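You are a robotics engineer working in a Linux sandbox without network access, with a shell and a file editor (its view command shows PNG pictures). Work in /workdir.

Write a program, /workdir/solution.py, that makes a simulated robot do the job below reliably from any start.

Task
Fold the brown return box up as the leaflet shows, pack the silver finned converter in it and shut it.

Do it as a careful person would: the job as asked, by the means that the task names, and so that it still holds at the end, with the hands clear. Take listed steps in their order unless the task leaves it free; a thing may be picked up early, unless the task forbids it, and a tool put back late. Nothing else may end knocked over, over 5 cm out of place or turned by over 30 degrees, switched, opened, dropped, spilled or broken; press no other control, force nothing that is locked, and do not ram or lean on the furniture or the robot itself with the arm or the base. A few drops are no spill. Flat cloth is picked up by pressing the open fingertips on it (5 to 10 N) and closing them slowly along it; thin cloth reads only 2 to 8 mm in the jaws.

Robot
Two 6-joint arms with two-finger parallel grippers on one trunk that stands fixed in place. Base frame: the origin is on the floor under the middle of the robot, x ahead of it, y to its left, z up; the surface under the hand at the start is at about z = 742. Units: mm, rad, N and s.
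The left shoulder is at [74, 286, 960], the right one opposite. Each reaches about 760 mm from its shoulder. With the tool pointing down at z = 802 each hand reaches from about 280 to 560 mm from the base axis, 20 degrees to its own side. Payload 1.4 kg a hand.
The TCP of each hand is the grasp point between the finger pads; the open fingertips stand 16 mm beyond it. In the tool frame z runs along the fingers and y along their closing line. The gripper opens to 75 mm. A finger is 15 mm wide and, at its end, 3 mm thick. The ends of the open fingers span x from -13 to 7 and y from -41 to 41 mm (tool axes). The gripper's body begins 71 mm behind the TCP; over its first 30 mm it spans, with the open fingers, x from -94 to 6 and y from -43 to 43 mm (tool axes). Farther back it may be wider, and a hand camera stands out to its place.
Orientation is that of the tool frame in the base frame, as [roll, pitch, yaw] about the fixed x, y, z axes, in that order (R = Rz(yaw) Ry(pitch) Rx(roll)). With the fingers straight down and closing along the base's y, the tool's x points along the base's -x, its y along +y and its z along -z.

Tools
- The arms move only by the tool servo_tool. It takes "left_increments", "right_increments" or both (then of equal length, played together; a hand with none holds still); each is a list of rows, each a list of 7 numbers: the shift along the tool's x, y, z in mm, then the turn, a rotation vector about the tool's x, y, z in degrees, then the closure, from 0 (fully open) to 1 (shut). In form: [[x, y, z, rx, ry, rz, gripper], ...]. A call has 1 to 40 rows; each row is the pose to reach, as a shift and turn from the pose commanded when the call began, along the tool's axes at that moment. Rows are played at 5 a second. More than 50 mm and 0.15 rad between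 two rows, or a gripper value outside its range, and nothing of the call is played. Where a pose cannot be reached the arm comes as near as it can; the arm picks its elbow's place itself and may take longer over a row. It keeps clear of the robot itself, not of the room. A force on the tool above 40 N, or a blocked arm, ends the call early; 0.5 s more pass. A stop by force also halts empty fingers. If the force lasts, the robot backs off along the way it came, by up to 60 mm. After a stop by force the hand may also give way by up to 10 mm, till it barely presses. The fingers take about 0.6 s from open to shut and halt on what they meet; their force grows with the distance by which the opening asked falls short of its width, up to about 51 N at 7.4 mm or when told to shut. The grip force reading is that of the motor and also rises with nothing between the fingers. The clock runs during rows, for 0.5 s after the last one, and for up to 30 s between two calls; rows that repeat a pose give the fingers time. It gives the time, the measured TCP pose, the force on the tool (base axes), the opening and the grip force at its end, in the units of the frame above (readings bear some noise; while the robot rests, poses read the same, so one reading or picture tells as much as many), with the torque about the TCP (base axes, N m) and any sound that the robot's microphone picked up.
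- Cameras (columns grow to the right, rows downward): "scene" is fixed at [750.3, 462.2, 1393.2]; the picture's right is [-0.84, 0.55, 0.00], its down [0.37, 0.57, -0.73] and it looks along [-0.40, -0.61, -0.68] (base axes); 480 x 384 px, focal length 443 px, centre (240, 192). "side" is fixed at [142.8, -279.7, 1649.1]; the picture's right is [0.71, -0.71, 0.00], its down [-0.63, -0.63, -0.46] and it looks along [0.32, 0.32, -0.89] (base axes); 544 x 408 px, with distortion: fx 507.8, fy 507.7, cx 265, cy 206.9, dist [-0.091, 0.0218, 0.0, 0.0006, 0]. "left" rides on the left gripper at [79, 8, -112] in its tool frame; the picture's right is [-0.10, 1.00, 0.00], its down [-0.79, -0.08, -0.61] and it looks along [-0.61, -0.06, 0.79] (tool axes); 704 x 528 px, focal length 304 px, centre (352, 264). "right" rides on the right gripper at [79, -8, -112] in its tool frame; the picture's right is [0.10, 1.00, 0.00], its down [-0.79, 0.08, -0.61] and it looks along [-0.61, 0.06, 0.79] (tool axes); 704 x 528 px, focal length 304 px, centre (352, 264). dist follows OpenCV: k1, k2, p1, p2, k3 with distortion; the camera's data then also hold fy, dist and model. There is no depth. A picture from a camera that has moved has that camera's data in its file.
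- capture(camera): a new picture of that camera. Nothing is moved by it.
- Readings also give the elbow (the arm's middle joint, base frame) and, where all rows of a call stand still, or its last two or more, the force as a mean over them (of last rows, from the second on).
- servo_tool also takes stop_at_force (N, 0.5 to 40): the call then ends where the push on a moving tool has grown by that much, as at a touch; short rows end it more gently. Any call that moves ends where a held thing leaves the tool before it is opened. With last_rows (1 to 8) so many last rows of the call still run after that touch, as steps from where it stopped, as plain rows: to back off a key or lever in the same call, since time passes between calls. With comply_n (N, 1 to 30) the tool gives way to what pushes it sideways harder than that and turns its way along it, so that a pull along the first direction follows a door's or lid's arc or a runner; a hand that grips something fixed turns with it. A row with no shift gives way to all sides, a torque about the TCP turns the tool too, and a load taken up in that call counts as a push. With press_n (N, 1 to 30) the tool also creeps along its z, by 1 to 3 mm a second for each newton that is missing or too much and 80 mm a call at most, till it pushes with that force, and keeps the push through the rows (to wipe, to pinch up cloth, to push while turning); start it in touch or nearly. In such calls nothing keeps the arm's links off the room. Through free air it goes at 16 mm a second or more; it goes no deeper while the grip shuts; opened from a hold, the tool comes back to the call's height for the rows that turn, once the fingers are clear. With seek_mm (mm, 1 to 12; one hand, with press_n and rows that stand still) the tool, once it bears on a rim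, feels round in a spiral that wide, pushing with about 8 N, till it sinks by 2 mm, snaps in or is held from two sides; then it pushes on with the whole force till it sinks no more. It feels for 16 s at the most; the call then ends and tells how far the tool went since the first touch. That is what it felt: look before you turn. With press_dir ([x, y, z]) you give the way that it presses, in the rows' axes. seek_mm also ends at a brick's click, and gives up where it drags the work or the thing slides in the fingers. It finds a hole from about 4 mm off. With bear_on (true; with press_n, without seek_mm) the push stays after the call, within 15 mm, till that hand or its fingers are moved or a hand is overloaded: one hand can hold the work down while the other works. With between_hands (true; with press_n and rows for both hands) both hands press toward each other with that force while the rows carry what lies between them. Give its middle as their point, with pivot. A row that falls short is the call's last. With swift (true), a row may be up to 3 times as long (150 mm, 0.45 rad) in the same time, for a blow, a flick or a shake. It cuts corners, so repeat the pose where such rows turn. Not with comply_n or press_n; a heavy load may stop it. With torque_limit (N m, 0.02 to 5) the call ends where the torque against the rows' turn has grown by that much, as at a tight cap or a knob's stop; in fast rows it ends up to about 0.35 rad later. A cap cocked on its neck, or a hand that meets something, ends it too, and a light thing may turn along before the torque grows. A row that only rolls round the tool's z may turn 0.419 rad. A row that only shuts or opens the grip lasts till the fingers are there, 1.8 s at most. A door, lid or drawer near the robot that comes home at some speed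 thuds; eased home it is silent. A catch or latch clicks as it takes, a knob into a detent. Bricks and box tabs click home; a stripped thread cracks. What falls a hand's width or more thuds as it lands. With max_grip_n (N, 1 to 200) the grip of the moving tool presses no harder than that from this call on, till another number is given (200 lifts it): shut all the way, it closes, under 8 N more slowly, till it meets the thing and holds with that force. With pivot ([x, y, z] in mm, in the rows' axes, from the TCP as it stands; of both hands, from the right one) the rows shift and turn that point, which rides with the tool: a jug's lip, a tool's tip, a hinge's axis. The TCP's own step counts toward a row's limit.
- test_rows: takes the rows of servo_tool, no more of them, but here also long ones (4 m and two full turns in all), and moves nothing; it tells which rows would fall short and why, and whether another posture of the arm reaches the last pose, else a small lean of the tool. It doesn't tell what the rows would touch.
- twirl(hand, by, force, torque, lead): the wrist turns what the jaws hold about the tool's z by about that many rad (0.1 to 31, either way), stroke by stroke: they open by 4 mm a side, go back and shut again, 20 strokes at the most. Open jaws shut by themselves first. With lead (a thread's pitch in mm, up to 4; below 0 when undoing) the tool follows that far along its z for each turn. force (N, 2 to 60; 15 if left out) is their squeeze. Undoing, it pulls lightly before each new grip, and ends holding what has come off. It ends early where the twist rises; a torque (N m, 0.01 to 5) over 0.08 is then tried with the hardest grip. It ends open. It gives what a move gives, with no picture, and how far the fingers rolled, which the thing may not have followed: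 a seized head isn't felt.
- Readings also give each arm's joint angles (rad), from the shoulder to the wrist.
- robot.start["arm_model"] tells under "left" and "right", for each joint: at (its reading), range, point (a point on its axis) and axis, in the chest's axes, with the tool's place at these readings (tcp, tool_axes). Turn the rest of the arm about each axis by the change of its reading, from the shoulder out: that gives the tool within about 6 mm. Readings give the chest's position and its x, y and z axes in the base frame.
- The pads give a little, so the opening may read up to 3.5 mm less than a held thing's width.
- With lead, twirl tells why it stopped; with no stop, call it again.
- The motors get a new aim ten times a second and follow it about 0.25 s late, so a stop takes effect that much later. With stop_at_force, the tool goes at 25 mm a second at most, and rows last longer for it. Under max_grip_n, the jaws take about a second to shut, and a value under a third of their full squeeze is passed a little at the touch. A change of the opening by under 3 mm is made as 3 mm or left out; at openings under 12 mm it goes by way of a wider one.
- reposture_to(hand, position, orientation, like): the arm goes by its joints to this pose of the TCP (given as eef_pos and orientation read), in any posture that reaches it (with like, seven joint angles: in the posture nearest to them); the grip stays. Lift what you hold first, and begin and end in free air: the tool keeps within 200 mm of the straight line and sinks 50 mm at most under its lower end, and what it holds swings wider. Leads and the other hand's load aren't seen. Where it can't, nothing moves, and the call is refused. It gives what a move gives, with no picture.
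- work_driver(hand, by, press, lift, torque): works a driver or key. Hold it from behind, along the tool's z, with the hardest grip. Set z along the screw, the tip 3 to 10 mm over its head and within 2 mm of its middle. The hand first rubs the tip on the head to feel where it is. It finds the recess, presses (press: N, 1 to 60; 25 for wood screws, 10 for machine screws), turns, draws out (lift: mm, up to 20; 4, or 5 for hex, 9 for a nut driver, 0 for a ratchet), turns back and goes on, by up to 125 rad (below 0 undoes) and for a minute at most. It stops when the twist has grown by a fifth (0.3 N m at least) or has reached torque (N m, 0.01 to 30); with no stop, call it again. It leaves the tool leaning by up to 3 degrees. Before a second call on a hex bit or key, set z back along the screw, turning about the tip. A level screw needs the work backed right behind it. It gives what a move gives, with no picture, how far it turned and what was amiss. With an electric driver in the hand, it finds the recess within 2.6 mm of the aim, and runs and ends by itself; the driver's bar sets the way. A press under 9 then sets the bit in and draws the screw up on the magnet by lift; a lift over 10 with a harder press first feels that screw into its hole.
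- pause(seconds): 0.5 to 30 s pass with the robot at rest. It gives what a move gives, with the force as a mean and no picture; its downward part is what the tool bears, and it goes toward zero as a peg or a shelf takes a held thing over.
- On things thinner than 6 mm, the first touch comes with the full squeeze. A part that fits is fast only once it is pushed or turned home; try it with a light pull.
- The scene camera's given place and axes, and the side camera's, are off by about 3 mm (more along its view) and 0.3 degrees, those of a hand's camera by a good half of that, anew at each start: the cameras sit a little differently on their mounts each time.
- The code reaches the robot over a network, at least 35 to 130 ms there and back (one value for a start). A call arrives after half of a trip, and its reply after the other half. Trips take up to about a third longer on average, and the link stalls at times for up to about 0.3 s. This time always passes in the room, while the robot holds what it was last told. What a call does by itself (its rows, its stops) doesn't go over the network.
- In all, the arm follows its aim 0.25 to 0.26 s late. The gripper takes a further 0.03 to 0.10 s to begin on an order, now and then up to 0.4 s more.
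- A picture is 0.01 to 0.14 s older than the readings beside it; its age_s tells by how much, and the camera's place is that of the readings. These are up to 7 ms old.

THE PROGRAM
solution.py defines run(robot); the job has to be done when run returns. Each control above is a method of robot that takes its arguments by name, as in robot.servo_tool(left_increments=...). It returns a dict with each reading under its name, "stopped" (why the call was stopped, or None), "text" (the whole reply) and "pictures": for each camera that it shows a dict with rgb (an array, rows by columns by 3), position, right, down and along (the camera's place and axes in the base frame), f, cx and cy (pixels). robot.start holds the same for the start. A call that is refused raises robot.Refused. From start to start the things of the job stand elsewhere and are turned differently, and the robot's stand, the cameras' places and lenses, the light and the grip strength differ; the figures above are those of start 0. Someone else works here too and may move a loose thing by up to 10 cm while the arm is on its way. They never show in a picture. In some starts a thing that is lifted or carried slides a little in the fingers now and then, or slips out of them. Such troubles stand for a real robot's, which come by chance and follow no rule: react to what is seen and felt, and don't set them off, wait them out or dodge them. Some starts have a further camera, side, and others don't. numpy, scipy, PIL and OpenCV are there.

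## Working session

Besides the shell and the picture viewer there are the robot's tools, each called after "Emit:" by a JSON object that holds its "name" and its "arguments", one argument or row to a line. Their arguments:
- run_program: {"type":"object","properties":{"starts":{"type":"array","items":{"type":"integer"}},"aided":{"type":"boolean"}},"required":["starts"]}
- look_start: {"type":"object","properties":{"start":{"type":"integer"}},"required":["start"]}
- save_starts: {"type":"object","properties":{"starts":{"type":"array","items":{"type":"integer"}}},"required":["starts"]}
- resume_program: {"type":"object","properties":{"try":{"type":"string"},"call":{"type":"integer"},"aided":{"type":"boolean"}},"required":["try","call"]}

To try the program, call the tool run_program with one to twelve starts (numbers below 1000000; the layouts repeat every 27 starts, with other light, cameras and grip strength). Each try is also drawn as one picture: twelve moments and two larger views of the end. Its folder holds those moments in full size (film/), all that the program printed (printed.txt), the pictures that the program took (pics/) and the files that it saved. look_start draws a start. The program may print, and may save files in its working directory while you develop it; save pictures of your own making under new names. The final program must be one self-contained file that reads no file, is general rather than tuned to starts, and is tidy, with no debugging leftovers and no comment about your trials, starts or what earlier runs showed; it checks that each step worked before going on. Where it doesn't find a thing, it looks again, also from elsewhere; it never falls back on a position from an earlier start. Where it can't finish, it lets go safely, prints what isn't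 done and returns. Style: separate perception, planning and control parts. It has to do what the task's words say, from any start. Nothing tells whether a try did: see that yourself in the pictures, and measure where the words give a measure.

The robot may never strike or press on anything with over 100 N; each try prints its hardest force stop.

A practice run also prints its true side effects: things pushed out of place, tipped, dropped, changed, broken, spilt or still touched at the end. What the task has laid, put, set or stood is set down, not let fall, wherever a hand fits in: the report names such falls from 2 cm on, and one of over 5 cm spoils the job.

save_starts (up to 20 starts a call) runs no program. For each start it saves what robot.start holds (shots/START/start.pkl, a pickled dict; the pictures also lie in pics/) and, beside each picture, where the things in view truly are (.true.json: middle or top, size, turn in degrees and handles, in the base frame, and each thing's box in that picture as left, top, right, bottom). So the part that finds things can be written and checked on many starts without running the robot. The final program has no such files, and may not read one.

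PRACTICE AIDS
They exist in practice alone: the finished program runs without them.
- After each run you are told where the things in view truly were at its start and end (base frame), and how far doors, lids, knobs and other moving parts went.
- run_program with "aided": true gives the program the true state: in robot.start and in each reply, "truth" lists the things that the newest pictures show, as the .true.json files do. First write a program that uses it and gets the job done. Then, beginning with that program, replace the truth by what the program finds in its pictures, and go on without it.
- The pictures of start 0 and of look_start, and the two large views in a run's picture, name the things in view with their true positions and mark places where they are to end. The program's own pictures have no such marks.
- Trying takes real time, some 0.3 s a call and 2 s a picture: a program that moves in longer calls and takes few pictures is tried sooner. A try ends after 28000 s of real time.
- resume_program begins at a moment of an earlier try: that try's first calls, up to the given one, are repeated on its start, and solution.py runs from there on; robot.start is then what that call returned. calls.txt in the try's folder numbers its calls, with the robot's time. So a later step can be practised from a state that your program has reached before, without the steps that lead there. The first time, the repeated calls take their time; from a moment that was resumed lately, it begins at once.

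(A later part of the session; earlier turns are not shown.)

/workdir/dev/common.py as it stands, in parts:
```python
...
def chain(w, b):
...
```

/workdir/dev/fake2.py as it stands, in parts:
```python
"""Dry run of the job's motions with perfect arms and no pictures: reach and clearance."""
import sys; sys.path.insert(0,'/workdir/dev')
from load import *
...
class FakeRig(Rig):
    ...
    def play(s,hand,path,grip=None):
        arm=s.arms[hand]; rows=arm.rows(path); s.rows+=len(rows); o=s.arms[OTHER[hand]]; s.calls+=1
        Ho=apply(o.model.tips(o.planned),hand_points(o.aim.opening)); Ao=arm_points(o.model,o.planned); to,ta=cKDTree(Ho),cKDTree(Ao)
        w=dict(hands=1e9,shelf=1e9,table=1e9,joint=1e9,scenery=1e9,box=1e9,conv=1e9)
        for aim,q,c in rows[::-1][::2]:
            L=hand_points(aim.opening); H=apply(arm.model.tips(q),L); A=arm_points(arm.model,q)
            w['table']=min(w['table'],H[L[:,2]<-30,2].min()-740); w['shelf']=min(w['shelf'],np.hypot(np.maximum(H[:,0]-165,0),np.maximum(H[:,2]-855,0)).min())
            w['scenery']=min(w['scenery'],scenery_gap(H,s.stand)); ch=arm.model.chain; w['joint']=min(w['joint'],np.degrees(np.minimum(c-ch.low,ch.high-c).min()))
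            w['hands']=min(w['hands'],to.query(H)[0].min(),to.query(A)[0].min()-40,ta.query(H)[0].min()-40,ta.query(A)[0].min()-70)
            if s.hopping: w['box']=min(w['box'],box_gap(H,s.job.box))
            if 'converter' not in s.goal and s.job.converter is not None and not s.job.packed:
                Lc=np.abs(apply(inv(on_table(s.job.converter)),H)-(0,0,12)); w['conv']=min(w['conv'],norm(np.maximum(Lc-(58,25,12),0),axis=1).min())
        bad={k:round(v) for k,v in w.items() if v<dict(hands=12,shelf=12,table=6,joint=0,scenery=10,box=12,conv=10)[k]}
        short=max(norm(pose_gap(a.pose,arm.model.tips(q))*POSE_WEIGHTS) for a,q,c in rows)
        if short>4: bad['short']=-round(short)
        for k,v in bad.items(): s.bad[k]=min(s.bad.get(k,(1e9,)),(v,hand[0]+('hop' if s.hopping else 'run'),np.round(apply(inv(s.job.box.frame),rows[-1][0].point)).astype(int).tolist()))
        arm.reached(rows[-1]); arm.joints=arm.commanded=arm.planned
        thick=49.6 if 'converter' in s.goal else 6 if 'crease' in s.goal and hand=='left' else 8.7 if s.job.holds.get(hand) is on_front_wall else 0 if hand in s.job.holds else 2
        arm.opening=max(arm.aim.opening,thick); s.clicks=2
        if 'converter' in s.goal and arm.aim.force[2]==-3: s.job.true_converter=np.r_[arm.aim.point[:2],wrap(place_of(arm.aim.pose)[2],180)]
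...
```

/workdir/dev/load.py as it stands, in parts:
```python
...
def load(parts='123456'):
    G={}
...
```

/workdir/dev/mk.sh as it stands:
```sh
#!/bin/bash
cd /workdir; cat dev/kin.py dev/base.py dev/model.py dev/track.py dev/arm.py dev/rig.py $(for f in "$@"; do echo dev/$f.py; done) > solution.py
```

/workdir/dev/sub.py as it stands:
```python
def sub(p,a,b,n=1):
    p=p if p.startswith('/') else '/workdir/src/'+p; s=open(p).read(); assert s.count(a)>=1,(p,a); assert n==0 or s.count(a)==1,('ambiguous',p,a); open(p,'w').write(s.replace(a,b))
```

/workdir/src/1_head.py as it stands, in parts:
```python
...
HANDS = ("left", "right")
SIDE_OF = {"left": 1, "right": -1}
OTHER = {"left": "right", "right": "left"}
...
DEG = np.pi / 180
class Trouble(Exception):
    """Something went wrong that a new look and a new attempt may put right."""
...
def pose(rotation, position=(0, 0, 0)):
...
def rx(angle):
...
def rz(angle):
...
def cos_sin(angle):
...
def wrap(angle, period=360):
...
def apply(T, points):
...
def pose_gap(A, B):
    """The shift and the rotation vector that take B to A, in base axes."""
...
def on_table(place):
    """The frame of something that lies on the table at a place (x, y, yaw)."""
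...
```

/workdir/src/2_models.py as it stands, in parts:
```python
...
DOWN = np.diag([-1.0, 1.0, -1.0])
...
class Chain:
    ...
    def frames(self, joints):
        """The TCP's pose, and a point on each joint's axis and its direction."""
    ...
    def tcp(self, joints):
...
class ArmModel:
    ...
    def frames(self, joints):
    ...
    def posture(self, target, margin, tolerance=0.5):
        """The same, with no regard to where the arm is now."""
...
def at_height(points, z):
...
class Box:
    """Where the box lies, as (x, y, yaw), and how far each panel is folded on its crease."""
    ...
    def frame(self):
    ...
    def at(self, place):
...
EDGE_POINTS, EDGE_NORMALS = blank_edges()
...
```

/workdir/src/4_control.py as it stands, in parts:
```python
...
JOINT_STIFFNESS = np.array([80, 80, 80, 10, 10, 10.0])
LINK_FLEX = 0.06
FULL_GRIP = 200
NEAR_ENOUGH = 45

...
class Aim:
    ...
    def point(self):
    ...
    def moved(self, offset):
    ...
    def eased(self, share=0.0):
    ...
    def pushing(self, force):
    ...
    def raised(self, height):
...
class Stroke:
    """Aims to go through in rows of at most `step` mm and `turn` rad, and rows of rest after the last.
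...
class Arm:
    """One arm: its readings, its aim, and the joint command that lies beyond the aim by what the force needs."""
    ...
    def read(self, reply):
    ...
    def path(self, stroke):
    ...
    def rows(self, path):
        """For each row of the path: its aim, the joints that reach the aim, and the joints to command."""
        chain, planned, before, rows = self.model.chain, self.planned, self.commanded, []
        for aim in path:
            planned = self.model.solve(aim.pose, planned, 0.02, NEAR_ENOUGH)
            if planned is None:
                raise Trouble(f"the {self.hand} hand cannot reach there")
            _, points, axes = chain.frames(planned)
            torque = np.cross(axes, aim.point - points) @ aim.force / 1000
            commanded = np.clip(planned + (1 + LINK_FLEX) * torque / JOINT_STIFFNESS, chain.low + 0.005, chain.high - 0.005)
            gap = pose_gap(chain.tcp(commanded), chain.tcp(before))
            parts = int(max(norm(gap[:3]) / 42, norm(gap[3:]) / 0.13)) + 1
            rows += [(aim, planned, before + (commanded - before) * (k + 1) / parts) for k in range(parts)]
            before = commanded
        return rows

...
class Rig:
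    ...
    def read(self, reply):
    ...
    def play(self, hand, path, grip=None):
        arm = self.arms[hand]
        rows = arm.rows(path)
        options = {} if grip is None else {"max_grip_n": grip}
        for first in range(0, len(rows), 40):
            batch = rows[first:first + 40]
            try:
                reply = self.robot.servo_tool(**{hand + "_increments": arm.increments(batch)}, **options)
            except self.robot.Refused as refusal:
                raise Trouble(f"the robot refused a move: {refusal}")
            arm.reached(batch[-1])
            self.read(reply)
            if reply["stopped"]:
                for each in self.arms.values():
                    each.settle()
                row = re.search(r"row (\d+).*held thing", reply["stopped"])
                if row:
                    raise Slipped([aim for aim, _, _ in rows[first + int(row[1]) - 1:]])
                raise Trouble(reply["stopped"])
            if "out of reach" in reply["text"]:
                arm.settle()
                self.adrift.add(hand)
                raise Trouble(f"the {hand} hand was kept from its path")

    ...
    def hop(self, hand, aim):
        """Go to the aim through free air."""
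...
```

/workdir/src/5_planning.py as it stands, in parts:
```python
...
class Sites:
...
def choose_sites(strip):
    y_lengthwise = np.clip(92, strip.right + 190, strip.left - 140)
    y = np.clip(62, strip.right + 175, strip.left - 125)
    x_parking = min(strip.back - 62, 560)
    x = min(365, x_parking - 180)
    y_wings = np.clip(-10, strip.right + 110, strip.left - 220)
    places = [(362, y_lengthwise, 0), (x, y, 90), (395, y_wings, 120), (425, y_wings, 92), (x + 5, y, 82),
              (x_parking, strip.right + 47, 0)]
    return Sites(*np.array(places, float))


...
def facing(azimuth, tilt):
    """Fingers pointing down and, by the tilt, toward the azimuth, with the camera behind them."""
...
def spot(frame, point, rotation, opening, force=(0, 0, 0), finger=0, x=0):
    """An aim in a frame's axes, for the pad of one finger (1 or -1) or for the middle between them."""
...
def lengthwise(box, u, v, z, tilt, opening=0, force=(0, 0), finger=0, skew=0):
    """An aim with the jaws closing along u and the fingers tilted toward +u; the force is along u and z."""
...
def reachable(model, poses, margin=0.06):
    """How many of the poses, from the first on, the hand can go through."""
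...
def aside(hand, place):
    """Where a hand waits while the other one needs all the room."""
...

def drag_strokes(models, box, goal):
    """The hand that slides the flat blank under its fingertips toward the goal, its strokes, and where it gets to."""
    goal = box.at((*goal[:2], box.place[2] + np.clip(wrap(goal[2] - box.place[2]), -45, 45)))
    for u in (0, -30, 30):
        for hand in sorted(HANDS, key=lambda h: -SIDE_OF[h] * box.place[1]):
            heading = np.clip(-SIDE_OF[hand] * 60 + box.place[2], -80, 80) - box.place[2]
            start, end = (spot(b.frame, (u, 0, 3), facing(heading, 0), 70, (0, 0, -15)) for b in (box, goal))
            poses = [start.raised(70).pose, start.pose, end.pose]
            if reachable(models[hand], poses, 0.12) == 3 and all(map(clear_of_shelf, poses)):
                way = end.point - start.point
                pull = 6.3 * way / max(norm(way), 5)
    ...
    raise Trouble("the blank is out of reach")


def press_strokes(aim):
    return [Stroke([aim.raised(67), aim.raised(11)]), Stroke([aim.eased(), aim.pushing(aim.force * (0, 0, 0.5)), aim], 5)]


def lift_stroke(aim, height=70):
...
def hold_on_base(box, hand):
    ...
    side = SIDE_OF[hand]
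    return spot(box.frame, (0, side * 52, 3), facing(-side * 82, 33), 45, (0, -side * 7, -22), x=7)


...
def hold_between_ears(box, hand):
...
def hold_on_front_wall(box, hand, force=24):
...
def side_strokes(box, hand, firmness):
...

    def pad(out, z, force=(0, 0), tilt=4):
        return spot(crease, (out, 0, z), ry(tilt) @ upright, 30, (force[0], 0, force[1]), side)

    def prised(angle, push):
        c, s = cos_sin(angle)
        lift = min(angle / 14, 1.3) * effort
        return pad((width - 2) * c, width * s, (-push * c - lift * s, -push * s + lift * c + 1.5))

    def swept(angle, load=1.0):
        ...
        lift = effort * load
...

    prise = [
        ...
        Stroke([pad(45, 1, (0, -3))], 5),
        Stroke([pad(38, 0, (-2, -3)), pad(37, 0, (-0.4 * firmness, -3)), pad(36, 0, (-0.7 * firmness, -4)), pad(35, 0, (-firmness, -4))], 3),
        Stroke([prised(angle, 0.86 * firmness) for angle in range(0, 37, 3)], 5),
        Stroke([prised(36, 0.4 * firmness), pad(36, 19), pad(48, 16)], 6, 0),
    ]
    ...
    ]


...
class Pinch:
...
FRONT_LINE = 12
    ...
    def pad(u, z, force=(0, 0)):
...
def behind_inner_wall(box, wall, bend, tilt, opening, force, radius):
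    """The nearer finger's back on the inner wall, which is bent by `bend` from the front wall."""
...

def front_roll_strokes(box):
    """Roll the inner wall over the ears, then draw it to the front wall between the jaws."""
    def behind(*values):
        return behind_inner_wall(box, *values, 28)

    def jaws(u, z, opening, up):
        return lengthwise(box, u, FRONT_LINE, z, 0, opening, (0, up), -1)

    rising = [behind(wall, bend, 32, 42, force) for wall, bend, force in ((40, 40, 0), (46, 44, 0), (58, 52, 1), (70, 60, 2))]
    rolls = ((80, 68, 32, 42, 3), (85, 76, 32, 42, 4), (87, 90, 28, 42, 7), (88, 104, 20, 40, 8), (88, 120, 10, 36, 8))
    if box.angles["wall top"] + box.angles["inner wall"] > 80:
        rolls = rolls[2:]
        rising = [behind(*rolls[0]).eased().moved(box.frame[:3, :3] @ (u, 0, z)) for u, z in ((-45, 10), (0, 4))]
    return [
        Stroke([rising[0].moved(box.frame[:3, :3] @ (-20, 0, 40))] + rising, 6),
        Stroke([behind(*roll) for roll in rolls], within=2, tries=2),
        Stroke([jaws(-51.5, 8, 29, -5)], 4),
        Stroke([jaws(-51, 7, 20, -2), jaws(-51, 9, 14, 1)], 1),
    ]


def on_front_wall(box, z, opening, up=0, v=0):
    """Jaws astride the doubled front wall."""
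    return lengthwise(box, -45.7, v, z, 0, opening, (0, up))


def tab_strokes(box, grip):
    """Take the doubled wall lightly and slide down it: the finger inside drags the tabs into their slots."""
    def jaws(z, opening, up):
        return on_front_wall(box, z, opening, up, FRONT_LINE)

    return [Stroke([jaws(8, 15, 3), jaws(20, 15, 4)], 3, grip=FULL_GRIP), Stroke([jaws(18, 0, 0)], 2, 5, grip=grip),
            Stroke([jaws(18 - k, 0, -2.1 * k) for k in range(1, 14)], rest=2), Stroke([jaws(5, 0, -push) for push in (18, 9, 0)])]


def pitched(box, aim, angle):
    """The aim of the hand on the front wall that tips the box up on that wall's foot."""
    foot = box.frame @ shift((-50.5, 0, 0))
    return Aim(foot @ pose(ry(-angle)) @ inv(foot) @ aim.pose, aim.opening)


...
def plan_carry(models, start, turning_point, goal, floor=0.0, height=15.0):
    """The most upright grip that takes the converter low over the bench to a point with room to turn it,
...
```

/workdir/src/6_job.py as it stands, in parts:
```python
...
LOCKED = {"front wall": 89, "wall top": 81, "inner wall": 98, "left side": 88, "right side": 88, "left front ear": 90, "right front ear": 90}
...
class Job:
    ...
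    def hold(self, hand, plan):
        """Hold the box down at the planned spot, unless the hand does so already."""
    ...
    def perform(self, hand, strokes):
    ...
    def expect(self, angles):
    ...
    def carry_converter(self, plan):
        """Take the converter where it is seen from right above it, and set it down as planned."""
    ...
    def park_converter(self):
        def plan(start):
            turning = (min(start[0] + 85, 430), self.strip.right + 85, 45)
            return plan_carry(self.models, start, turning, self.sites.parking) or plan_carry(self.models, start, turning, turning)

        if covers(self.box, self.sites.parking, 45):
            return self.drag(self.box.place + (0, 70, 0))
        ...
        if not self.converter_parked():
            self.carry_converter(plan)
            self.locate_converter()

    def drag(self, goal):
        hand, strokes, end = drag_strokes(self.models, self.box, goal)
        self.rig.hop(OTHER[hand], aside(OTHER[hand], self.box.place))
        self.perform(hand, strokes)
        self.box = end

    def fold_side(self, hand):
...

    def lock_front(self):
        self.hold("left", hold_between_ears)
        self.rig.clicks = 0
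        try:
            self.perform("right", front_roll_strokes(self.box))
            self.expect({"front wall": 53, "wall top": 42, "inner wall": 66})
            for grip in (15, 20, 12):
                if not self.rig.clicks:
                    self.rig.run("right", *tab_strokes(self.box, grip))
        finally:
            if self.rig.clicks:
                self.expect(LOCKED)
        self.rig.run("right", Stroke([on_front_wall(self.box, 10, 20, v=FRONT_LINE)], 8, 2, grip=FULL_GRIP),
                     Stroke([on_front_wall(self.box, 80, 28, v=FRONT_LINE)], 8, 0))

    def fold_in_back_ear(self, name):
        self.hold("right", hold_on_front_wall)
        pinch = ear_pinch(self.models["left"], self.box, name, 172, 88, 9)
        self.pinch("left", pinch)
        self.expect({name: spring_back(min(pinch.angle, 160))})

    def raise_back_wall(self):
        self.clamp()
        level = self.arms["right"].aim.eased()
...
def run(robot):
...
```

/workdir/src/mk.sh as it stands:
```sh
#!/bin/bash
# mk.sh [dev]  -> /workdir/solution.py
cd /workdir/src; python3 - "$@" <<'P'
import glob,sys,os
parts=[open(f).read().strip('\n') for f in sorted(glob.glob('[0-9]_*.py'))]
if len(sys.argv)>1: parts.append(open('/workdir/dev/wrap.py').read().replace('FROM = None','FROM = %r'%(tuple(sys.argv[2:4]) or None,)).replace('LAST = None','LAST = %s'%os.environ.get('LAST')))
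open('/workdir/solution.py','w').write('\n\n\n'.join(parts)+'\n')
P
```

```bash
cd /workdir; cat > /tmp/e1.py <<'E'
import sys; sys.path.insert(0,'/workdir/dev')
from sub import sub
C,P,J='src/4_control.py','src/5_planning.py','src/6_job.py'
sub(C,'''LINK_FLEX = 0.06
''','''LINK_FLEX = 0.06
MOST_LEAD = 118
''')
sub(C,'''            torque = np.cross(axes, aim.point - points) @ aim.force / 1000
            commanded = np.clip(planned + (1 + LINK_FLEX) * torque / JOINT_STIFFNESS, chain.low + 0.005, chain.high - 0.005)
''','''            levers = np.cross(axes, aim.point - points)
            lead = (1 + LINK_FLEX) * levers @ aim.force / 1000 / JOINT_STIFFNESS
            lead *= MOST_LEAD / max(norm(np.cross(axes, T[:3, 3] - points).T @ lead), MOST_LEAD)
            commanded = np.clip(planned + lead, chain.low + 0.005, chain.high - 0.005)
''')
sub(C,"            _, points, axes = chain.frames(planned)\n            levers","            T, points, axes = chain.frames(planned)\n            levers")
sub(C,'''        """For each row of the path: its aim, the joints that reach the aim, and the joints to command."""''',
'''        """For each row of the path: its aim, the joints that reach the aim, and the joints to command.

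        The command leads the hand by MOST_LEAD at most, or the robot would take the arm for blocked."""''')
sub(C,'''                raise Trouble(reply["stopped"])''','''                self.adrift.update(HANDS)
                raise Trouble(reply["stopped"])''')
sub(P,"places = [(362, y_lengthwise, 0),","places = [(362, y_lengthwise, 8),")
old=open(P).read(); a=old.index('def drag_strokes'); b=old.index('def press_strokes')
new='''def drag_route(strip, box, goal):
    """Places that take the flat blank toward the goal, clear of the strip's border and of the parked converter.

    The blank turns with the fingers only while it slides, so it goes to and fro for as long as the turn needs."""
    across = apply(pose(rz(box.place[2])), at_height(EDGE_POINTS, 0))[:, 1]
    y = np.clip(goal[1], strip.right + 80 - across[EDGE_POINTS[:, 0] > 90].min(), strip.left + 5 - across.max())
    end, turn = np.array([goal[0], y]), np.clip(wrap(goal[2] - box.place[2]), -50, 50)
    rounds = int(np.ceil((abs(turn) / 0.12 - norm(end - box.place[:2]) - 25) / 100))
    points = np.array([box.place[:2], end] + [end + (50 if strip.back > 680 else -50, 0), end] * rounds)
    travel = np.r_[0, np.cumsum(norm(np.diff(points, axis=0), axis=1))]
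    return np.c_[points, box.place[2] + turn * travel / max(travel[-1], 1)]


def drag_strokes(models, route):
    """The hand that slides the flat blank along the route under its fingertips, and its strokes."""
    for u in (0, -30, 30):
        for hand in sorted(HANDS, key=lambda h: -SIDE_OF[h] * route[0][1]):
            heading = np.clip(-SIDE_OF[hand] * 60 + route[0][2], -80, 80) - route[0][2]
            aims = [spot(on_table(place), (u, 0, 3), facing(heading, 0), 70, (0, 0, -15)) for place in route]
            poses = [aim.pose for aim in (aims[0].raised(70), *aims)]
            if reachable(models[hand], poses, 0.12) == len(poses) and all(map(clear_of_shelf, poses)):
                slide = []
                for start, end in zip(aims, aims[1:]):
                    pull = 6.3 * (end.point - start.point) / max(norm(end.point - start.point), 5)
                    slide += [start, start.pushing(start.force + pull), end.pushing(end.force + pull)]
                return hand, press_strokes(aims[0]) + [Stroke(slide, 6, 2, 0.04), Stroke(aims[-1:], 5, 2), lift_stroke(aims[-1])]
    raise Trouble("the blank is out of reach")


'''
open(P,'w').write(old[:a]+new+old[b:])
sub(P,"facing(-side * 82, 33), 45,","facing(-side * 82, 36 + 3 * side), 45,")
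sub(P,"def pad(out, z, force=(0, 0), tilt=4):","def pad(out, z, force=(0, 0), tilt=7):")
sub(P,'''        c, s = cos_sin(angle)
        lift = min(angle / 14, 1.3) * effort
        return pad((width - 2) * c, width * s, (-push * c - lift * s, -push * s + lift * c + 1.5))
''','''        c, s = cos_sin(0.75 * angle)
        lift = min(angle / 14, 1.3) * effort + min(angle / 2 - 2, 1.5)
        return pad((width - 2) * c, width * np.sin(angle * DEG), (-push * c - lift * s, -push * s + lift * c))
''')
sub(P,"pad(36, 0, (-0.7 * firmness, -4)), pad(35, 0, (-firmness, -4))], 3),","pad(36, 0, (-0.7 * firmness, -5)), pad(35, 0, (-firmness, -5))], 3),")
sub(P,"for angle in range(0, 37, 3)], 5),\n        Stroke([prised(36, 0.4 * firmness), pad(36, 19), pad(48, 16)], 6, 0),","for angle in range(0, 37, 3)], 5, 2),\n        Stroke([prised(36, 0.4 * firmness), pad(36, 19), pad(48, 16)], 6, 0),")
old=open(P).read(); a=old.index('def front_roll_strokes'); b=old.index('def pitched')
new='''def front_roll_strokes(box):
    """Roll the inner wall over the ears, then draw it to the front wall between the jaws.

    An inner wall that is bent over already is taken between wide jaws, and the outer finger stands the front wall up."""
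    def behind(*values):
        return behind_inner_wall(box, *values, 28)

    def outside(wall):
        c, s = cos_sin(wall)
        return lengthwise(box, -52 - 28 * c, FRONT_LINE, max(28 * s - 2, 6), 32, 70, (3.5 * s, 0), -1)

    def jaws(u, z, opening, up):
        return lengthwise(box, u, FRONT_LINE, z, 0, opening, (0, up), -1)

    rising = [behind(wall, bend, 32, 42, force) for wall, bend, force in ((40, 40, 0), (46, 44, 0), (58, 52, 1), (70, 60, 2))]
    rolls = ((80, 68, 32, 42, 3), (85, 76, 32, 42, 4), (87, 90, 28, 42, 7), (88, 104, 20, 40, 8), (88, 120, 10, 36, 8))
    if box.angles["wall top"] + box.angles["inner wall"] > 80:
        rising, rolls = [outside(wall) for wall in np.linspace(box.angles["front wall"] - 10, 90, 6)], rolls[2:]
        rising.insert(0, rising[0].eased().moved(-25 * box.frame[:3, 0]))
    return [
        Stroke([rising[0].moved(box.frame[:3, :3] @ (-20, 0, 50))] + rising, 6),
        Stroke([behind(*roll) for roll in rolls], within=2, tries=2),
        Stroke([jaws(-51.5, 8, 29, -5)], 4),
        Stroke([jaws(-51, 7, 20, -2), jaws(-51, 9, 14, 1)], 1),
    ]


def on_front_wall(box, z, opening, up=0, v=0, lean=0):
    """Jaws astride the doubled front wall."""
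    return spot(box.frame, (-45.7, v, z), rx(lean) @ rz(-90) @ DOWN, opening, (0, 0, up))


def tab_strokes(box, grip):
    """Take the doubled wall lightly, leaning away from the other hand, and slide down it, which drags the tabs down."""
    def jaws(z, opening, up):
        return on_front_wall(box, z, opening, up, FRONT_LINE, 10)

    take = [Stroke([jaws(8, 15, 3), jaws(20, 15, 4)], 3, turn=0.06, grip=FULL_GRIP), Stroke([jaws(18, 0, 0)], 2, 5, grip=grip)]
    return take, [Stroke([jaws(18 - k, 0, -2 * k) for k in range(1, 13)], rest=2), Stroke([jaws(6, 0, -push) for push in (16, 8, 0)])]


def wall_top_strokes(box):
    """The left finger's flared edge comes across the doubled wall's top and presses on it; the last stroke takes it away."""
    def bar(u, z, force=0, v=55):
        return spot(box.frame, (u, v, z), facing(192, 55) @ rz(-122), 0, (0, 0, -force))

    return [
        Stroke([hold_between_ears(box, "left").eased(share) for share in (0.5, 0)] + [hold_between_ears(box, "left").raised(60)], 15, 0),
        Stroke([bar(35, 90, v=45), bar(-25, 62)], 15, 0),
        Stroke([bar(-48, 52)], within=2, tries=2),
        Stroke([bar(-48, 43), *(bar(-48, 41, force) for force in range(4, 25, 4))], 3, 2),
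        Stroke([bar(-48, 41, 12), bar(-48, 42), bar(-46, 56), bar(35, 85, v=65)], 10, 0),
    ]


'''
open(P,'w').write(old[:a]+new+old[b:])
old=open(J).read(); a=old.index('    def lock_front'); b=old.index('    def fold_in_back_ear')
new='''    def lock_front(self):
        """The right hand holds the inner wall over the slots while the left presses the tabs home."""
        self.hold("left", hold_between_ears)
        self.rig.clicks = 0
        self.perform("right", front_roll_strokes(self.box))
        self.expect({"front wall": 53, "wall top": 42, "inner wall": 66})
        self.holds.clear()
        *press, leave = wall_top_strokes(self.box)
        try:
            for grip in (12, 22, 8):
                take, slide = tab_strokes(self.box, grip)
                for hand, strokes in (("right", take), ("left", press), ("right", slide)):
                    if not self.rig.clicks or hand == "left":
                        self.rig.run(hand, *strokes)
                press = []
        finally:
            if self.rig.clicks:
                self.expect(LOCKED)
        self.rig.run("left", leave)
        self.rig.run("right", Stroke([on_front_wall(self.box, 10, 20, v=FRONT_LINE, lean=10)], 8, 2, grip=FULL_GRIP),
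                     Stroke([on_front_wall(self.box, 80, 28, v=FRONT_LINE)], 8, 0))

'''
open(J,'w').write(old[:a]+new+old[b:])
sub(J,'''        hand, strokes, end = drag_strokes(self.models, self.box, goal)
        self.rig.hop(OTHER[hand], aside(OTHER[hand], self.box.place))
        self.perform(hand, strokes)
        self.box = end
''','''        route = drag_route(self.strip, self.box, goal)
        hand, strokes = drag_strokes(self.models, route)
        self.rig.hop(OTHER[hand], aside(OTHER[hand], self.box.place))
        self.perform(hand, strokes)
        self.box = self.box.at(route[-1])
''')
sub(J,'''        def plan(start):
            turning = (min(start[0] + 85, 430), self.strip.right + 85, 45)
            return plan_carry(self.models, start, turning, self.sites.parking) or plan_carry(self.models, start, turning, turning)

        if covers''','''        if covers''')
sub(J,"self.carry_converter(plan)\n            self.locate","self.carry_converter(partial(plan_parking, self.models, self.strip, self.sites.parking))\n            self.locate")
open(P,'a').write('''

def plan_parking(models, strip, parking, start):
    """A carry to the parking place or, failing that, to a place on the way where a better grip may be had."""
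    far, close = ((min(start[0] + ahead, 430), strip.right + 85, 45) for ahead in (85, 50))
    for turning_point, goal in ((far, parking), (far, (far[0], *parking[1:])), (far, far), (close, (close[0], *parking[1:]))):
        carry = plan_carry(models, start, turning_point, goal)
        if carry is not None:
            return carry
    return None


''')
E
tail -c 200 src/5_planning.py | cat -A | tail -5; python3 /tmp/e1.py; python3 - <<'E'
import re
p='/workdir/src/5_planning.py'; s=open(p).read(); s=re.sub(r'\n{4,}','\n\n\n',s); open(p,'w').write(s)
p='/workdir/dev/fake2.py'; s=open(p).read()
s=s.replace("        if short>4: bad['short']=-round(short)\n","        if short>4: bad['short']=-round(short)\n        lead=max(norm(pose_gap(arm.model.chain.tcp(c),arm.model.chain.tcp(q))[:3]) for a,q,c in rows); dq=max(np.abs(c-q).max() for a,q,c in rows)\n        if lead>112 or dq>.33: bad['lead']=-round(lead); bad['dq']=-round(dq,2)\n")
s=s.replace("s.clicks=2","s.clicks=2*(hand=='left' and arm.aim.force[2]<-23 and arm.aim.point[2]>775) or s.clicks")
open(p,'w').write(s)
E
time python3 dev/fake2.py 1 12 26 6 2>&1 | cut -c1-260
```

```text
.raised(70))]$
                    if reachable(models[hand], poses, 0.08) == len(poses) and all(map(clear_of_shelf, poses)):$
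                        return Carry(hand, take, way, put)$
    return None$
start 1 [200, -200]
   !! fold up the left side {'lead': (-90, 'lrun', [0, 116, 0]), 'dq': (np.float64(-0.33), 'lrun', [0, 116, 0])}
   !! fold up the right side {'lead': (-123, 'rrun', [0, -116, 0]), 'dq': (np.float64(-0.32), 'rrun', [0, -116, 0])}
   !! lift the front wall {'lead': (-102, 'lrun', [34, 12, 5]), 'dq': (np.float64(-0.37), 'lrun', [34, 12, 5])}
   roll the inner wall in and lock its tabs False attempts 3 {'front wall': 53, 'wall top': 42, 'inner wall': 66, 'left side': 80, 'right side': 80, 'left back ear': -55, 'right back ear': -70}
start 12 [150, -100]
   !! fold up the left side {'lead': (-90, 'lrun', [0, 116, 0]), 'dq': (np.float64(-0.33), 'lrun', [0, 116, 0])}
   !! fold up the right side {'lead': (-123, 'rrun', [0, -116, 0]), 'dq': (np.float64(-0.32), 'rrun', [0, -116, 0])}
   !! lift the front wall {'lead': (-98, 'lrun', [34, 12, 5]), 'dq': (np.float64(-0.37), 'lrun', [34, 12, 5])}
   roll the inner wall in and lock its tabs False attempts 3 {'front wall': 53, 'wall top': 42, 'inner wall': 66, 'left side': 80, 'right side': 80, 'left back ear': -55, 'right back ear': -70}
start 26 [150, -50]
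   !! fold up the left side {'lead': (-84, 'lrun', [0, 117, 0]), 'dq': (np.float64(-0.34), 'lrun', [0, 117, 0])}
   !! fold up the right side {'lead': (-128, 'rrun', [0, -117, 0]), 'dq': (np.float64(-0.35), 'rrun', [0, -117, 0])}
   !! fold in the left front ear {'lead': (-115, 'rrun', [150, -72, 3]), 'dq': (np.float64(-0.13), 'rrun', [150, -72, 3])}
   !! lift the front wall {'lead': (-89, 'lrun', [34, 12, 5]), 'dq': (np.float64(-0.37), 'lrun', [34, 12, 5])}
   roll the inner wall in and lock its tabs False attempts 3 {'front wall': 53, 'wall top': 42, 'inner wall': 66, 'left side': 80, 'right side': 80, 'left back ear': -58, 'right back ear': -70}
start 6 [300, -100]
   !! fold up the left side {'lead': (-90, 'lrun', [0, 116, 0]), 'dq': (np.float64(-0.33), 'lrun', [0, 116, 0])}
   !! fold up the right side {'lead': (-123, 'rrun', [0, -116, 0]), 'dq': (np.float64(-0.32), 'rrun', [0, -116, 0])}
   !! lift the front wall {'lead': (-99, 'lrun', [34, 12, 5]), 'dq': (np.float64(-0.37), 'lrun', [34, 12, 5])}
   roll the inner wall in and lock its tabs False attempts 3 {'front wall': 53, 'wall top': 42, 'inner wall': 66, 'left side': 80, 'right side': 80, 'left back ear': -55, 'right back ear': -70}Traceback (most recent call last):
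  File "/tmp/e1.py", line 4, in <module>
    sub(C,'''LINK_FLEX = 0.06
    ~~~^^^^^^^^^^^^^^^^^^^^^^
    ''','''LINK_FLEX = 0.06
    ^^^^^^^^^^^^^^^^^^^^^^^
    MOST_LEAD = 118
    ^^^^^^^^^^^^^^^
    ''')
    ^^^^
  File "/workdir/dev/sub.py", line 2, in sub
    p=p if p.startswith('/') else '/workdir/src/'+p; s=open(p).read(); assert s.count(a)>=1,(p,a); assert n==0 or s.count(a)==1,('ambiguous',p,a); open(p,'w').write(s.replace(a,b))
                                                       ~~~~^^^
FileNotFoundError: [Errno 2] No such file or directory: '/workdir/src/src/4_control.py'

real	0m59.425s
user	0m59.493s
sys	0m0.068s
```

```bash
cd /workdir; python3 - <<'E'
s=open('/tmp/e1.py').read()
s=s.replace("C,P,J='src/4_control.py','src/5_planning.py','src/6_job.py'","C,P,J=('/workdir/src/'+f for f in ('4_control.py','5_planning.py','6_job.py'))")
s=s.replace("MOST_LEAD = 118\n","MOST_LEAD, MOST_LEAD_TURN = 118, 0.44\n")
s=s.replace("lead *= MOST_LEAD / max(norm(np.cross(axes, T[:3, 3] - points).T @ lead), MOST_LEAD)","lead /= max(1, norm(lead @ np.cross(axes, T[:3, 3] - points)) / MOST_LEAD, norm(lead @ axes) / MOST_LEAD_TURN)")
s=s.replace("The command leads the hand by MOST_LEAD at most, or the robot would take the arm for blocked.","The command may lead the hand only so far, or the robot would take the arm for blocked.")
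open('/tmp/e1.py','w').write(s)
E
python3 /tmp/e1.py; python3 - <<'E'
import re
p='/workdir/src/5_planning.py'; s=open(p).read(); s=re.sub(r'\n{4,}','\n\n\n',s); open(p,'w').write(s)
p='/workdir/dev/fake2.py'; s=open(p).read()
s=s.replace("if lead>112 or dq>.33: bad['lead']=-round(lead); bad['dq']=-round(dq,2)","if lead>114 or dq>.38: bad['lead']=-round(lead); bad['dq']=-round(float(dq),2)")
open(p,'w').write(s)
E
time python3 dev/fake2.py 1 12 26 6 2>&1 | cut -c1-260
```

```text
start 1 [200, -200]
   !! fold in the left front ear {'shelf': (2, 'lrun', [-75, 90, 19])}
   !! fold in the left back ear {'lead': (-124, 'rrun', [-35, -10, 40]), 'dq': (-0.3, 'rrun', [-35, -10, 40])}
   !! fold the left wing {'box': (8, 'lhop', [148, 114, 107])}
   !! fold the flap {'lead': (-124, 'rrun', [-35, -10, 40]), 'dq': (-0.27, 'rrun', [-35, -10, 40])}
   !! shut the lid {'lead': (-124, 'rrun', [-35, -10, 40]), 'dq': (-0.27, 'rrun', [-35, -10, 40])}
start 12 [150, -100]
   !! put the converter out of the {'scenery': (9, 'rrun', [-3, -238, 4])}
   put the converter out of the way True attempts 3 {}
   !! fold in the left front ear {'shelf': (2, 'lrun', [-75, 90, 19])}
   !! fold in the left back ear {'lead': (-124, 'rrun', [-35, -10, 40]), 'dq': (-0.27, 'rrun', [-35, -10, 40])}
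   !! fold the left wing {'box': (10, 'lhop', [148, 114, 107])}
   !! fold the flap {'lead': (-124, 'rrun', [-35, -10, 40]), 'dq': (-0.28, 'rrun', [-35, -10, 40])}
   !! shut the lid {'lead': (-124, 'rrun', [-35, -10, 40]), 'dq': (-0.28, 'rrun', [-35, -10, 40])}
start 26 [150, -50]
   !! fold up the right side {'lead': (-119, 'rrun', [0, -114, 22]), 'dq': (-0.29, 'rrun', [0, -117, 0])}
   !! fold in the left front ear {'lead': (-115, 'rrun', [150, -72, 3]), 'dq': (-0.12, 'rrun', [150, -72, 3]), 'shelf': (5, 'lrun', [-79, 84, 18])}
   !! fold in the left back ear {'lead': (-123, 'rrun', [-35, -10, 40]), 'dq': (-0.24, 'rrun', [-35, -10, 40])}
   !! fold the flap {'lead': (-121, 'rrun', [-35, -10, 40]), 'dq': (-0.27, 'rrun', [-35, -10, 40])}
   !! shut the lid {'lead': (-121, 'rrun', [-35, -10, 40]), 'dq': (-0.27, 'rrun', [-35, -10, 40])}
start 6 [300, -100]
   !! fold in the left front ear {'shelf': (2, 'lrun', [-75, 90, 19])}
   !! fold in the left back ear {'lead': (-124, 'rrun', [-35, -10, 40]), 'dq': (-0.27, 'rrun', [-35, -10, 40])}
   !! fold the left wing {'box': (10, 'lhop', [148, 114, 107])}
   !! fold the flap {'lead': (-124, 'rrun', [-35, -10, 40]), 'dq': (-0.27, 'rrun', [-35, -10, 40])}
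   !! pack the converter {'scenery': (9, 'rrun', [-99, -212, 4])}
   !! shut the lid {'lead': (-124, 'rrun', [-35, -10, 40]), 'dq': (-0.27, 'rrun', [-35, -10, 40])}
real	1m7.820s
user	1m7.934s
sys	0m0.041s
```

```bash
cd /workdir; python3 - <<'E'
import sys; sys.path.insert(0,'/workdir/dev')
from sub import sub
sub('4_control.py',"            lead /= max(1, norm(lead @ np.cross(axes, T[:3, 3] - points)) / MOST_LEAD, norm(lead @ axes) / MOST_LEAD_TURN)\n",
"            ahead = pose_gap(chain.tcp(planned + lead), T)\n            lead /= max(1, norm(ahead[:3]) / MOST_LEAD, norm(ahead[3:]) / MOST_LEAD_TURN)\n")
sub('4_control.py',"            levers = np.cross(axes, aim.point - points)\n            lead = (1 + LINK_FLEX) * levers @ aim.force / 1000 / JOINT_STIFFNESS\n","            lead = (1 + LINK_FLEX) * np.cross(axes, aim.point - points) @ aim.force / 1000 / JOINT_STIFFNESS\n")
sub('5_planning.py',"(362, y_lengthwise, 8)","(366, y_lengthwise, 2)")
E
cat > /tmp/t4.py <<'E'
import sys; sys.path.insert(0,'/workdir/dev')
from load import *
G=load(); G['MOST_LEAD']=G['MOST_LEAD_TURN']=1e3; globals().update(G)
S=start(1)
def lead(h,aim):
    a=Arm(S,h); a.planned=a.commanded=a.model.posture(aim.pose,0.02); _,q,c=a.rows([aim])[-1]; g=pose_gap(a.model.chain.tcp(c),a.model.chain.tcp(q)); return round(norm(g[:3])),round(norm(g[3:]),2),np.round(c-q,2)
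for p in ((384,62,91),(365,62,90),(445,-10,118)):
    box=Box(np.array(p,float)); print(p,lead('right',hold_on_front_wall(box,'right')),lead('left',wall_top_strokes(box)[3].aims[-1]) if p[2]<100 else '')
E
python3 /tmp/t4.py; python3 dev/fake2.py 1 26 2>&1 | cut -c1-260
```

```text
(384, 62, 91) (130, np.float64(0.44), array([ 0.  ,  0.13,  0.06,  0.19,  0.32, -0.11])) (133, np.float64(0.52), array([ 0.  ,  0.11,  0.06,  0.3 ,  0.29, -0.08]))
(365, 62, 90) (125, np.float64(0.44), array([ 0.  ,  0.13,  0.06,  0.21,  0.3 , -0.11])) (129, np.float64(0.51), array([ 0.  ,  0.1 ,  0.05,  0.3 ,  0.29, -0.08]))
start 1 [200, -200]
   !! fold up the right side {'lead': (-118, 'rrun', [0, -114, 22]), 'dq': (-0.3, 'rrun', [0, -116, 0])}
   !! fold in the left back ear {'lead': (-118, 'rrun', [-35, -10, 40]), 'dq': (-0.28, 'rrun', [-35, -10, 40])}
   !! fold the left wing {'box': (8, 'lhop', [148, 114, 107])}
   !! fold the flap {'lead': (-118, 'rrun', [-35, -10, 40]), 'dq': (-0.26, 'rrun', [-35, -10, 40])}
   !! shut the lid {'lead': (-118, 'rrun', [-35, -10, 40]), 'dq': (-0.26, 'rrun', [-35, -10, 40])}
start 26 [150, -50]
   !! fold up the right side {'lead': (-118, 'rrun', [0, -117, 0]), 'dq': (-0.32, 'rrun', [0, -117, 0])}
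   !! fold in the left front ear {'lead': (-116, 'rrun', [150, -72, 3]), 'dq': (-0.13, 'rrun', [150, -72, 3])}
   !! fold in the left back ear {'lead': (-117, 'rrun', [-35, -10, 40]), 'dq': (-0.23, 'rrun', [-35, -10, 40])}
   !! fold the flap {'lead': (-117, 'rrun', [-35, -10, 40]), 'dq': (-0.26, 'rrun', [-35, -10, 40])}
   !! shut the lid {'lead': (-117, 'rrun', [-35, -10, 40]), 'dq': (-0.26, 'rrun', [-35, -10, 40])}Traceback (most recent call last):
  File "/tmp/t4.py", line 8, in <module>
    box=Box(np.array(p,float)); print(p,lead('right',hold_on_front_wall(box,'right')),lead('left',wall_top_strokes(box)[3].aims[-1]) if p[2]<100 else '')
                                        ~~~~^^^^^^^^^^^^^^^^^^^^^^^^^^^^^^^^^^^^^^^^^
  File "/tmp/t4.py", line 6, in lead
    a=Arm(S,h); a.planned=a.commanded=a.model.posture(aim.pose,0.02); _,q,c=a.rows([aim])[-1]; g=pose_gap(a.model.chain.tcp(c),a.model.chain.tcp(q)); return round(norm(g[:3])),round(norm(g[3:]),2),np.round(c-q,2)
                                                                            ~~~~~~^^^^^^^
  File "solution", line 753, in rows
  File "solution", line 230, in solve
  File "solution", line 178, in solve
    return _wrapfunc(a, 'clip', a_min, a_max, out=out, **kwargs)
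    return _wrapit(obj, method, *args, **kwds)
    result = getattr(arr, method)(*args, **kwds)
    return um.clip(a, min, max, out=out, **kwargs)
           ~~~~~~~^^^^^^^^^^^^^^^^^^^^^^^^^^^^^^^^
TypeError: '>=' not supported between instances of 'NoneType' and 'float'
```

```bash
cd /workdir; src/mk.sh dev; free -m | head -2
```

```text
               total        used        free      shared  buff/cache   available
Mem:            3984         354        3589          13         266        3630
```

Emit:
{"name": "run_program", "arguments": {
  "starts": [33,39,52,53,36,32,41],
  "aided": true
}}

```text
start 33: the program ran to its end; ended at 931 s after 445 calls; force stops 0; side effects: none; picture: runs/069_start33/film.png
truly, at the start (base frame, mm): brown return box middle [496.0, 118.0, 741.0], turned -121.0 degrees; silver finned converter middle [385.0, -67.0, 753.0], turned 74.0 degrees; brown return box inside top [497.0, 117.0, 743.0], turned -121.0 degrees; brown return box inner wall middle [399.0, 176.0, 741.0], turned to 0.0 degrees (shut 90.0, open 0.0); burnt fan middle [379.0, -180.0, 754.0], turned -96.0 degrees; brown return box wall top middle [418.0, 165.0, 741.0], turned to -0.0 degrees (shut 90.0, open 0.0); brown return box front wall middle [437.0, 153.0, 741.0], turned to -0.0 degrees (shut 90.0, open 0.0); brown return box left front ear middle [488.0, 240.0, 741.0], turned to -0.0 degrees (shut 90.0, open 0.0); brown return box right front ear middle [384.0, 68.0, 741.0], turned to -0.0 degrees (shut 90.0, open 0.0); brown return box right side middle [444.0, 32.0, 741.0], turned to 0.0 degrees (shut 90.0, open 0.0); brown return box right back ear middle [501.0, -3.0, 741.0], turned to 0.0 degrees (shut 90.0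, open 0.0); tray middle [509.0, -160.0, 754.0], turned -90.0 degrees; white dust filter middle [379.0, -285.0, 747.0], turned -87.0 degrees; brown return box left side middle [548.0, 204.0, 741.0], turned to 0.0 degrees (shut 90.0, open 0.0); brown return box right lid wing middle [563.0, -28.0, 741.0], turned to 0.0 degrees (shut 90.0, open 0.0); brown return box back wall middle [554.0, 83.0, 741.0], turned to 0.0 degrees (shut 90.0, open 0.0)
truly, at the end (base frame, mm): brown return box middle [368.0, 107.0, 746.0], turned -7.0 degrees; silver finned converter middle [562.0, -49.0, 752.0], turned 0.0 degrees; brown return box inside top [368.0, 109.0, 747.0], turned -7.0 degrees; brown return box inner wall middle [356.0, 33.0, 801.0], turned to 20.5 degrees (shut 90.0, open 0.0); brown return box left lid wing middle [294.0, 250.0, 741.0], turned to 1.1 degrees (shut 90.0, open 0.0); brown return box lid middle [383.0, 238.0, 747.0], turned to 0.5 degrees (shut 90.0, open 0.0); brown return box lid flap middle [390.0, 296.0, 747.0], turned to 0.4 degrees (shut 90.0, open 0.0); brown return box wall top middle [357.0, 35.0, 779.0], turned to 14.5 degrees (shut 90.0, open 0.0); brown return box left back ear middle [270.0, 180.0, 746.0], turned to -45.0 degrees (shut 90.0, open 0.0); brown return box back wall middle [376.0, 175.0, 746.0], turned to -0.5 degrees (shut 90.0, open 0.0); burnt fan middle [379.0, -180.0, 754.0], turned -96.0 degrees; brown return box front wall middle [360.0, 47.0, 761.0], turned to 53.5 degrees (shut 90.0, open 0.0); brown return box left front ear middle [288.0, 68.0, 770.0], turned to 84.6 degrees (shut 90.0, open 0.0); brown return box left side middle [275.0, 118.0, 756.0], turned to 54.6 degrees (shut 90.0, open 0.0); brown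 return box right lid wing middle [473.0, 230.0, 752.0], turned to 0.3 degrees (shut 90.0, open 0.0); brown return box right front ear middle [428.0, 52.0, 776.0], turned to 84.8 degrees (shut 90.0, open 0.0)
truly, parts that move: brown return box inner wall turns from 90 (shut) to 0 (open) degrees: 0 at the start, 0 to 72.8 on the way, 20.5 at the end; brown return box wall top turns from 90 (shut) to 0 (open) degrees: -0 at the start, -1.9 to 93.3 on the way, 14.5 at the end; brown return box front wall turns from 90 (shut) to 0 (open) degrees: -0 at the start, -0 to 93.9 on the way, 53.5 at the end; brown return box left front ear turns from 90 (shut) to 0 (open) degrees: -0 at the start, -1.8 to 159.3 on the way, 84.6 at the end; brown return box right front ear turns from 90 (shut) to 0 (open) degrees: -0 at the start, -0 to 159.3 on the way, 84.8 at the end; brown return box right side turns from 90 (shut) to 0 (open) degrees: 0 at the start, 0 to 90.9 on the way, 65.5 at the end; brown return box right back ear turns from 90 (shut) to 0 (open) degrees: 0 at the start, -128.7 to 0.6 on the way, -62.3 at the end; brown return box left side turns from 90 (shut) to 0 (open) degrees: 0 at the start, 0 to 135.2 on the way, 54.6 at the end
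t 621
  look 29 (call 300) [357.1, 98.1, 89.3] misfit 0.01 err [-14.3, 6.3, 1.0] ls 72/70 rs 78/84 lbe -49/-45 rbe -71/-72 fw 53/53 wt 33/31 iw 8/5 
== 11 crease the front wall's top: ok, attempts 1, call 300, t 650
   call 323 right hand out of reach, approached as far as the arm can: row 1 (row 1: joint 4 at its end (1 is at the shoulder); short by 15.0 
Trying to roll the inner wall in and lock its tabs: the right hand was kept from its path.
  look 30 (call 331) [364.6, 107.1, 89.3] misfit 0.01 err [-8.5, 6.1, 0.5] ls 62/70 rs 74/? lbe -51/-45 rbe -73/? fw 53/54 wt 2/52 iw 59/6 
  look 31 (call 334) [361.6, 110.8, 91.1] misfit 0.03 err [-11.4, 9.8, 2.4] ls 61/70 rs 74/66 lbe -48/-45 rbe -73/-67 fw 53/54 wt 2/52 iw 59/6 
  look 32 (call 337) [357.1, 109.0, 90.4] misfit 0.01 err [-15.7, 7.2, 1.4] ls 73/70 rs 74/83 lbe -50/-45 rbe -71/-67 fw 53/54 wt 2/52 iw 59/6 
   STOP call 357 stopped in row 14 (right hand): the arm was blocked (hand on something outside); the commanded pose is now the
Trying to roll the inner wall in and lock its tabs: stopped in row 14 (right hand): the arm was blocked (hand on something outside); the commanded pose is now the measured one.
  look 33 (call 369) [363.1, 127.0, 90.4] misfit 0.03 err [-12.3, 7.4, 0.8] ls 67/70 rs 60/? lbe -45/-45 rbe -71/? fw 53/54 wt 0/54 iw 66/8 
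  look 34 (call 372) [360.8, 129.9, 91.1] misfit 0.02 err [-14.6, 10.3, 1.5] ls 67/70 rs 60/66 lbe -47/-45 rbe -71/-67 fw 53/54 wt 0/54 iw 66/8 
  look 35 (call 375) [357.8, 129.5, 91.1] misfit 0.01 err [-18.0, 8.5, 1.1] ls 76/70 rs 60/83 lbe -47/-45 rbe -71/-68 fw 53/54 wt 0/54 iw 66/8 
  look 36 (call 411) [350.6, 91.3, 83.6] misfit 0.03 err [-11.6, 5.9, 1.8] ls 27/70 rs 60/66 lbe -12/-45 rbe -81/? fw 53/52 wt 42/53 iw 66/39 
  look 37 (call 414) [353.6, 92.3, 84.8] misfit 0.02 err [-8.6, 6.9, 2.9] ls 27/70 rs 60/66 lbe 7/-45 rbe -81/-64 fw 53/52 wt 42/53 iw 66/39 
  look 38 (call 417) [350.3, 91.2, 83.9] misfit 0.01 err [-12.3, 4.2, 1.6] ls 27/70 rs 80/83 lbe 7/-45 rbe -65/-64 fw 53/52 wt 42/53 iw 66/39 
   call 434 left hand out of reach, approached as far as the arm can: row 10 (row 10: the arm would meet the robot's body; short by 8.0 mm and
Trying to roll the inner wall in and lock its tabs: the left hand was kept from its path.
  look 39 (call 445) [354.8, 114.5, 84.7] misfit 0.04 err [-12.9, 7.1, 1.3] ls 27/55 rs 53/? lbe -16/-45 rbe -65/? fw 53/54 wt 2/14 iw 32/20 
== 12 roll the inner wall in and lock its tabs: FAILED, attempts 3, call 445, t 930

start 39: the program ran to its end; ended at 1035 s after 484 calls; force stops 0; side effects: none; picture: runs/069_start39/film.png
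truly, at the start (base frame, mm): brown return box middle [310.0, 163.0, 741.0], turned -64.0 degrees; silver finned converter middle [240.0, -25.0, 752.0], turned 63.0 degrees; brown return box inside top [312.0, 163.0, 743.0], turned -64.0 degrees; brown return box right front ear middle [291.0, 42.0, 741.0], turned to -0.0 degrees (shut 90.0, open 0.0); brown return box right side middle [353.0, 72.0, 741.0], turned to 0.0 degrees (shut 90.0, open 0.0); brown return box left side middle [267.0, 253.0, 741.0], turned to 0.0 degrees (shut 90.0, open 0.0); brown return box left back ear middle [328.0, 282.0, 741.0], turned to 0.0 degrees (shut 90.0, open 0.0); brown return box inner wall middle [208.0, 114.0, 741.0], turned to 0.0 degrees (shut 90.0, open 0.0); brown return box wall top middle [228.0, 124.0, 741.0], turned to -0.0 degrees (shut 90.0, open 0.0); brown return box front wall middle [248.0, 133.0, 741.0], turned to -0.0 degrees (shut 90.0, open 0.0); burnt fan middle [229.0, -180.0, 754.0], turned -96.0 degrees; brown return box left front ear middle [204.0, 223.0, 741.0], turned to -0.0 degrees (shut 90.0, open 0.0); brown return box left lid wing middle [392.0, 302.0, 741.0], turned to 0.0 degrees (shut 90.0, open 0.0); brown return box back wall middle [372.0, 192.0, 741.0], turned to 0.0 degrees (shut 90.0, open 0.0); tray middle [360.0, -160.0, 754.0], turned -90.0 degrees; brown return box right back ear middle [414.0, 101.0, 741.0], turned to 0.0 degrees (shut 90.0, open 0.0)
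truly, at the end (base frame, mm): brown return box middle [368.0, 69.0, 741.0], turned -11.0 degrees; silver finned converter middle [533.0, -55.0, 752.0], turned 2.0 degrees; brown return box inside top [368.0, 71.0, 743.0], turned -11.0 degrees; brown return box wall top middle [359.0, 24.0, 779.0], turned to 91.1 degrees (shut 90.0, open 0.0); brown return box front wall middle [358.0, 21.0, 761.0], turned to 89.2 degrees (shut 90.0, open 0.0); brown return box inner wall middle [360.0, 28.0, 761.0], turned to 87.8 degrees (shut 90.0, open 0.0); brown return box right front ear middle [416.0, 13.0, 761.0], turned to 89.5 degrees (shut 90.0, open 0.0); brown return box left front ear middle [302.0, 35.0, 761.0], turned to 89.5 degrees (shut 90.0, open 0.0); brown return box lid flap middle [398.0, 224.0, 820.0], turned to -0.7 degrees (shut 90.0, open 0.0); brown return box right side middle [448.0, 54.0, 761.0], turned to 89.4 degrees (shut 90.0, open 0.0); brown return box left side middle [288.0, 84.0, 761.0], turned to 89.4 degrees (shut 90.0, open 0.0); brown return box left lid wing middle [311.0, 191.0, 789.0], turned to 83.4 degrees (shut 90.0, open 0.0); brown return box left back ear middle [318.0, 126.0, 761.0], turned to 88.4 degrees (shut 90.0, open 0.0); brown return box right back ear middle [436.0, 106.0, 761.0], turned to 79.7 degrees (shut 90.0, open 0.0); brown return box lid middle [390.0, 184.0, 778.0], turned to 39.0 degrees (shut 90.0, open 0.0); brown return box back wall middle [381.0, 136.0, 744.0], turned to 7.3 degrees (shut 90.0, open 0.0)
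truly, parts that move: brown return box right front ear turns from 90 (shut) to 0 (open) degrees: -0 at the start, -5.4 to 159.2 on the way, 89.5 at the end; brown return box right side turns from 90 (shut) to 0 (open) degrees: 0 at the start, -0.1 to 137 on the way, 89.4 at the end; brown return box left side turns from 90 (shut) to 0 (open) degrees: 0 at the start, 0 to 135.2 on the way, 89.4 at the end; brown return box left back ear turns from 90 (shut) to 0 (open) degrees: 0 at the start, -94.9 to 160.7 on the way, 88.4 at the end; brown return box inner wall turns from 90 (shut) to 0 (open) degrees: 0 at the start, 0 to 110.6 on the way, 87.8 at the end; brown return box wall top turns from 90 (shut) to 0 (open) degrees: -0 at the start, -0 to 94.7 on the way, 91.1 at the end; brown return box front wall turns from 90 (shut) to 0 (open) degrees: -0 at the start, -0 to 93.3 on the way, 89.2 at the end; brown return box left front ear turns from 90 (shut) to 0 (open) degrees: -0 at the start, -1.8 to 159.4 on the way, 89.5 at the end
 heard: click, click
  look 37 (call 374) [354.3, 85.1, 92.4] misfit 0.00 err [-5.7, 7.1, 1.2] ls 88/? rs 91/? lbe -37/-38 rbe -44/? fw 89/89 wt 81/79 iw 98/100 
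== 12 roll the inner wall in and lock its tabs: ok, attempts 1, call 374, t 748
  look 38 (call 376) [354.3, 84.7, 92.4] misfit 0.00 err [-5.5, 6.5, 0.7] lbe -37/-38 
  look 39 (call 379) [354.3, 84.7, 92.4] misfit 0.00 err [-5.5, 6.5, 0.7] lbe -36/-38 
  look 40 (call 386) [356.9, 85.0, 91.2] misfit 0.00 err [-4.7, 6.6, 0.8] lbe 36/26 wt 81/92 iw 98/88 
  look 41 (call 393) [357.1, 84.2, 90.8] misfit 0.00 err [-5.3, 6.4, 1.2] lbe 88/89 wt 81/94 iw 98/86 
== 13 fold in the left back ear: ok, attempts 2, call 393, t 806
  look 42 (call 401) [362.2, 80.0, 97.9] misfit 0.00 err [-4.6, 6.0, 0.9] rbe 88/80 wt 81/94 iw 98/86 
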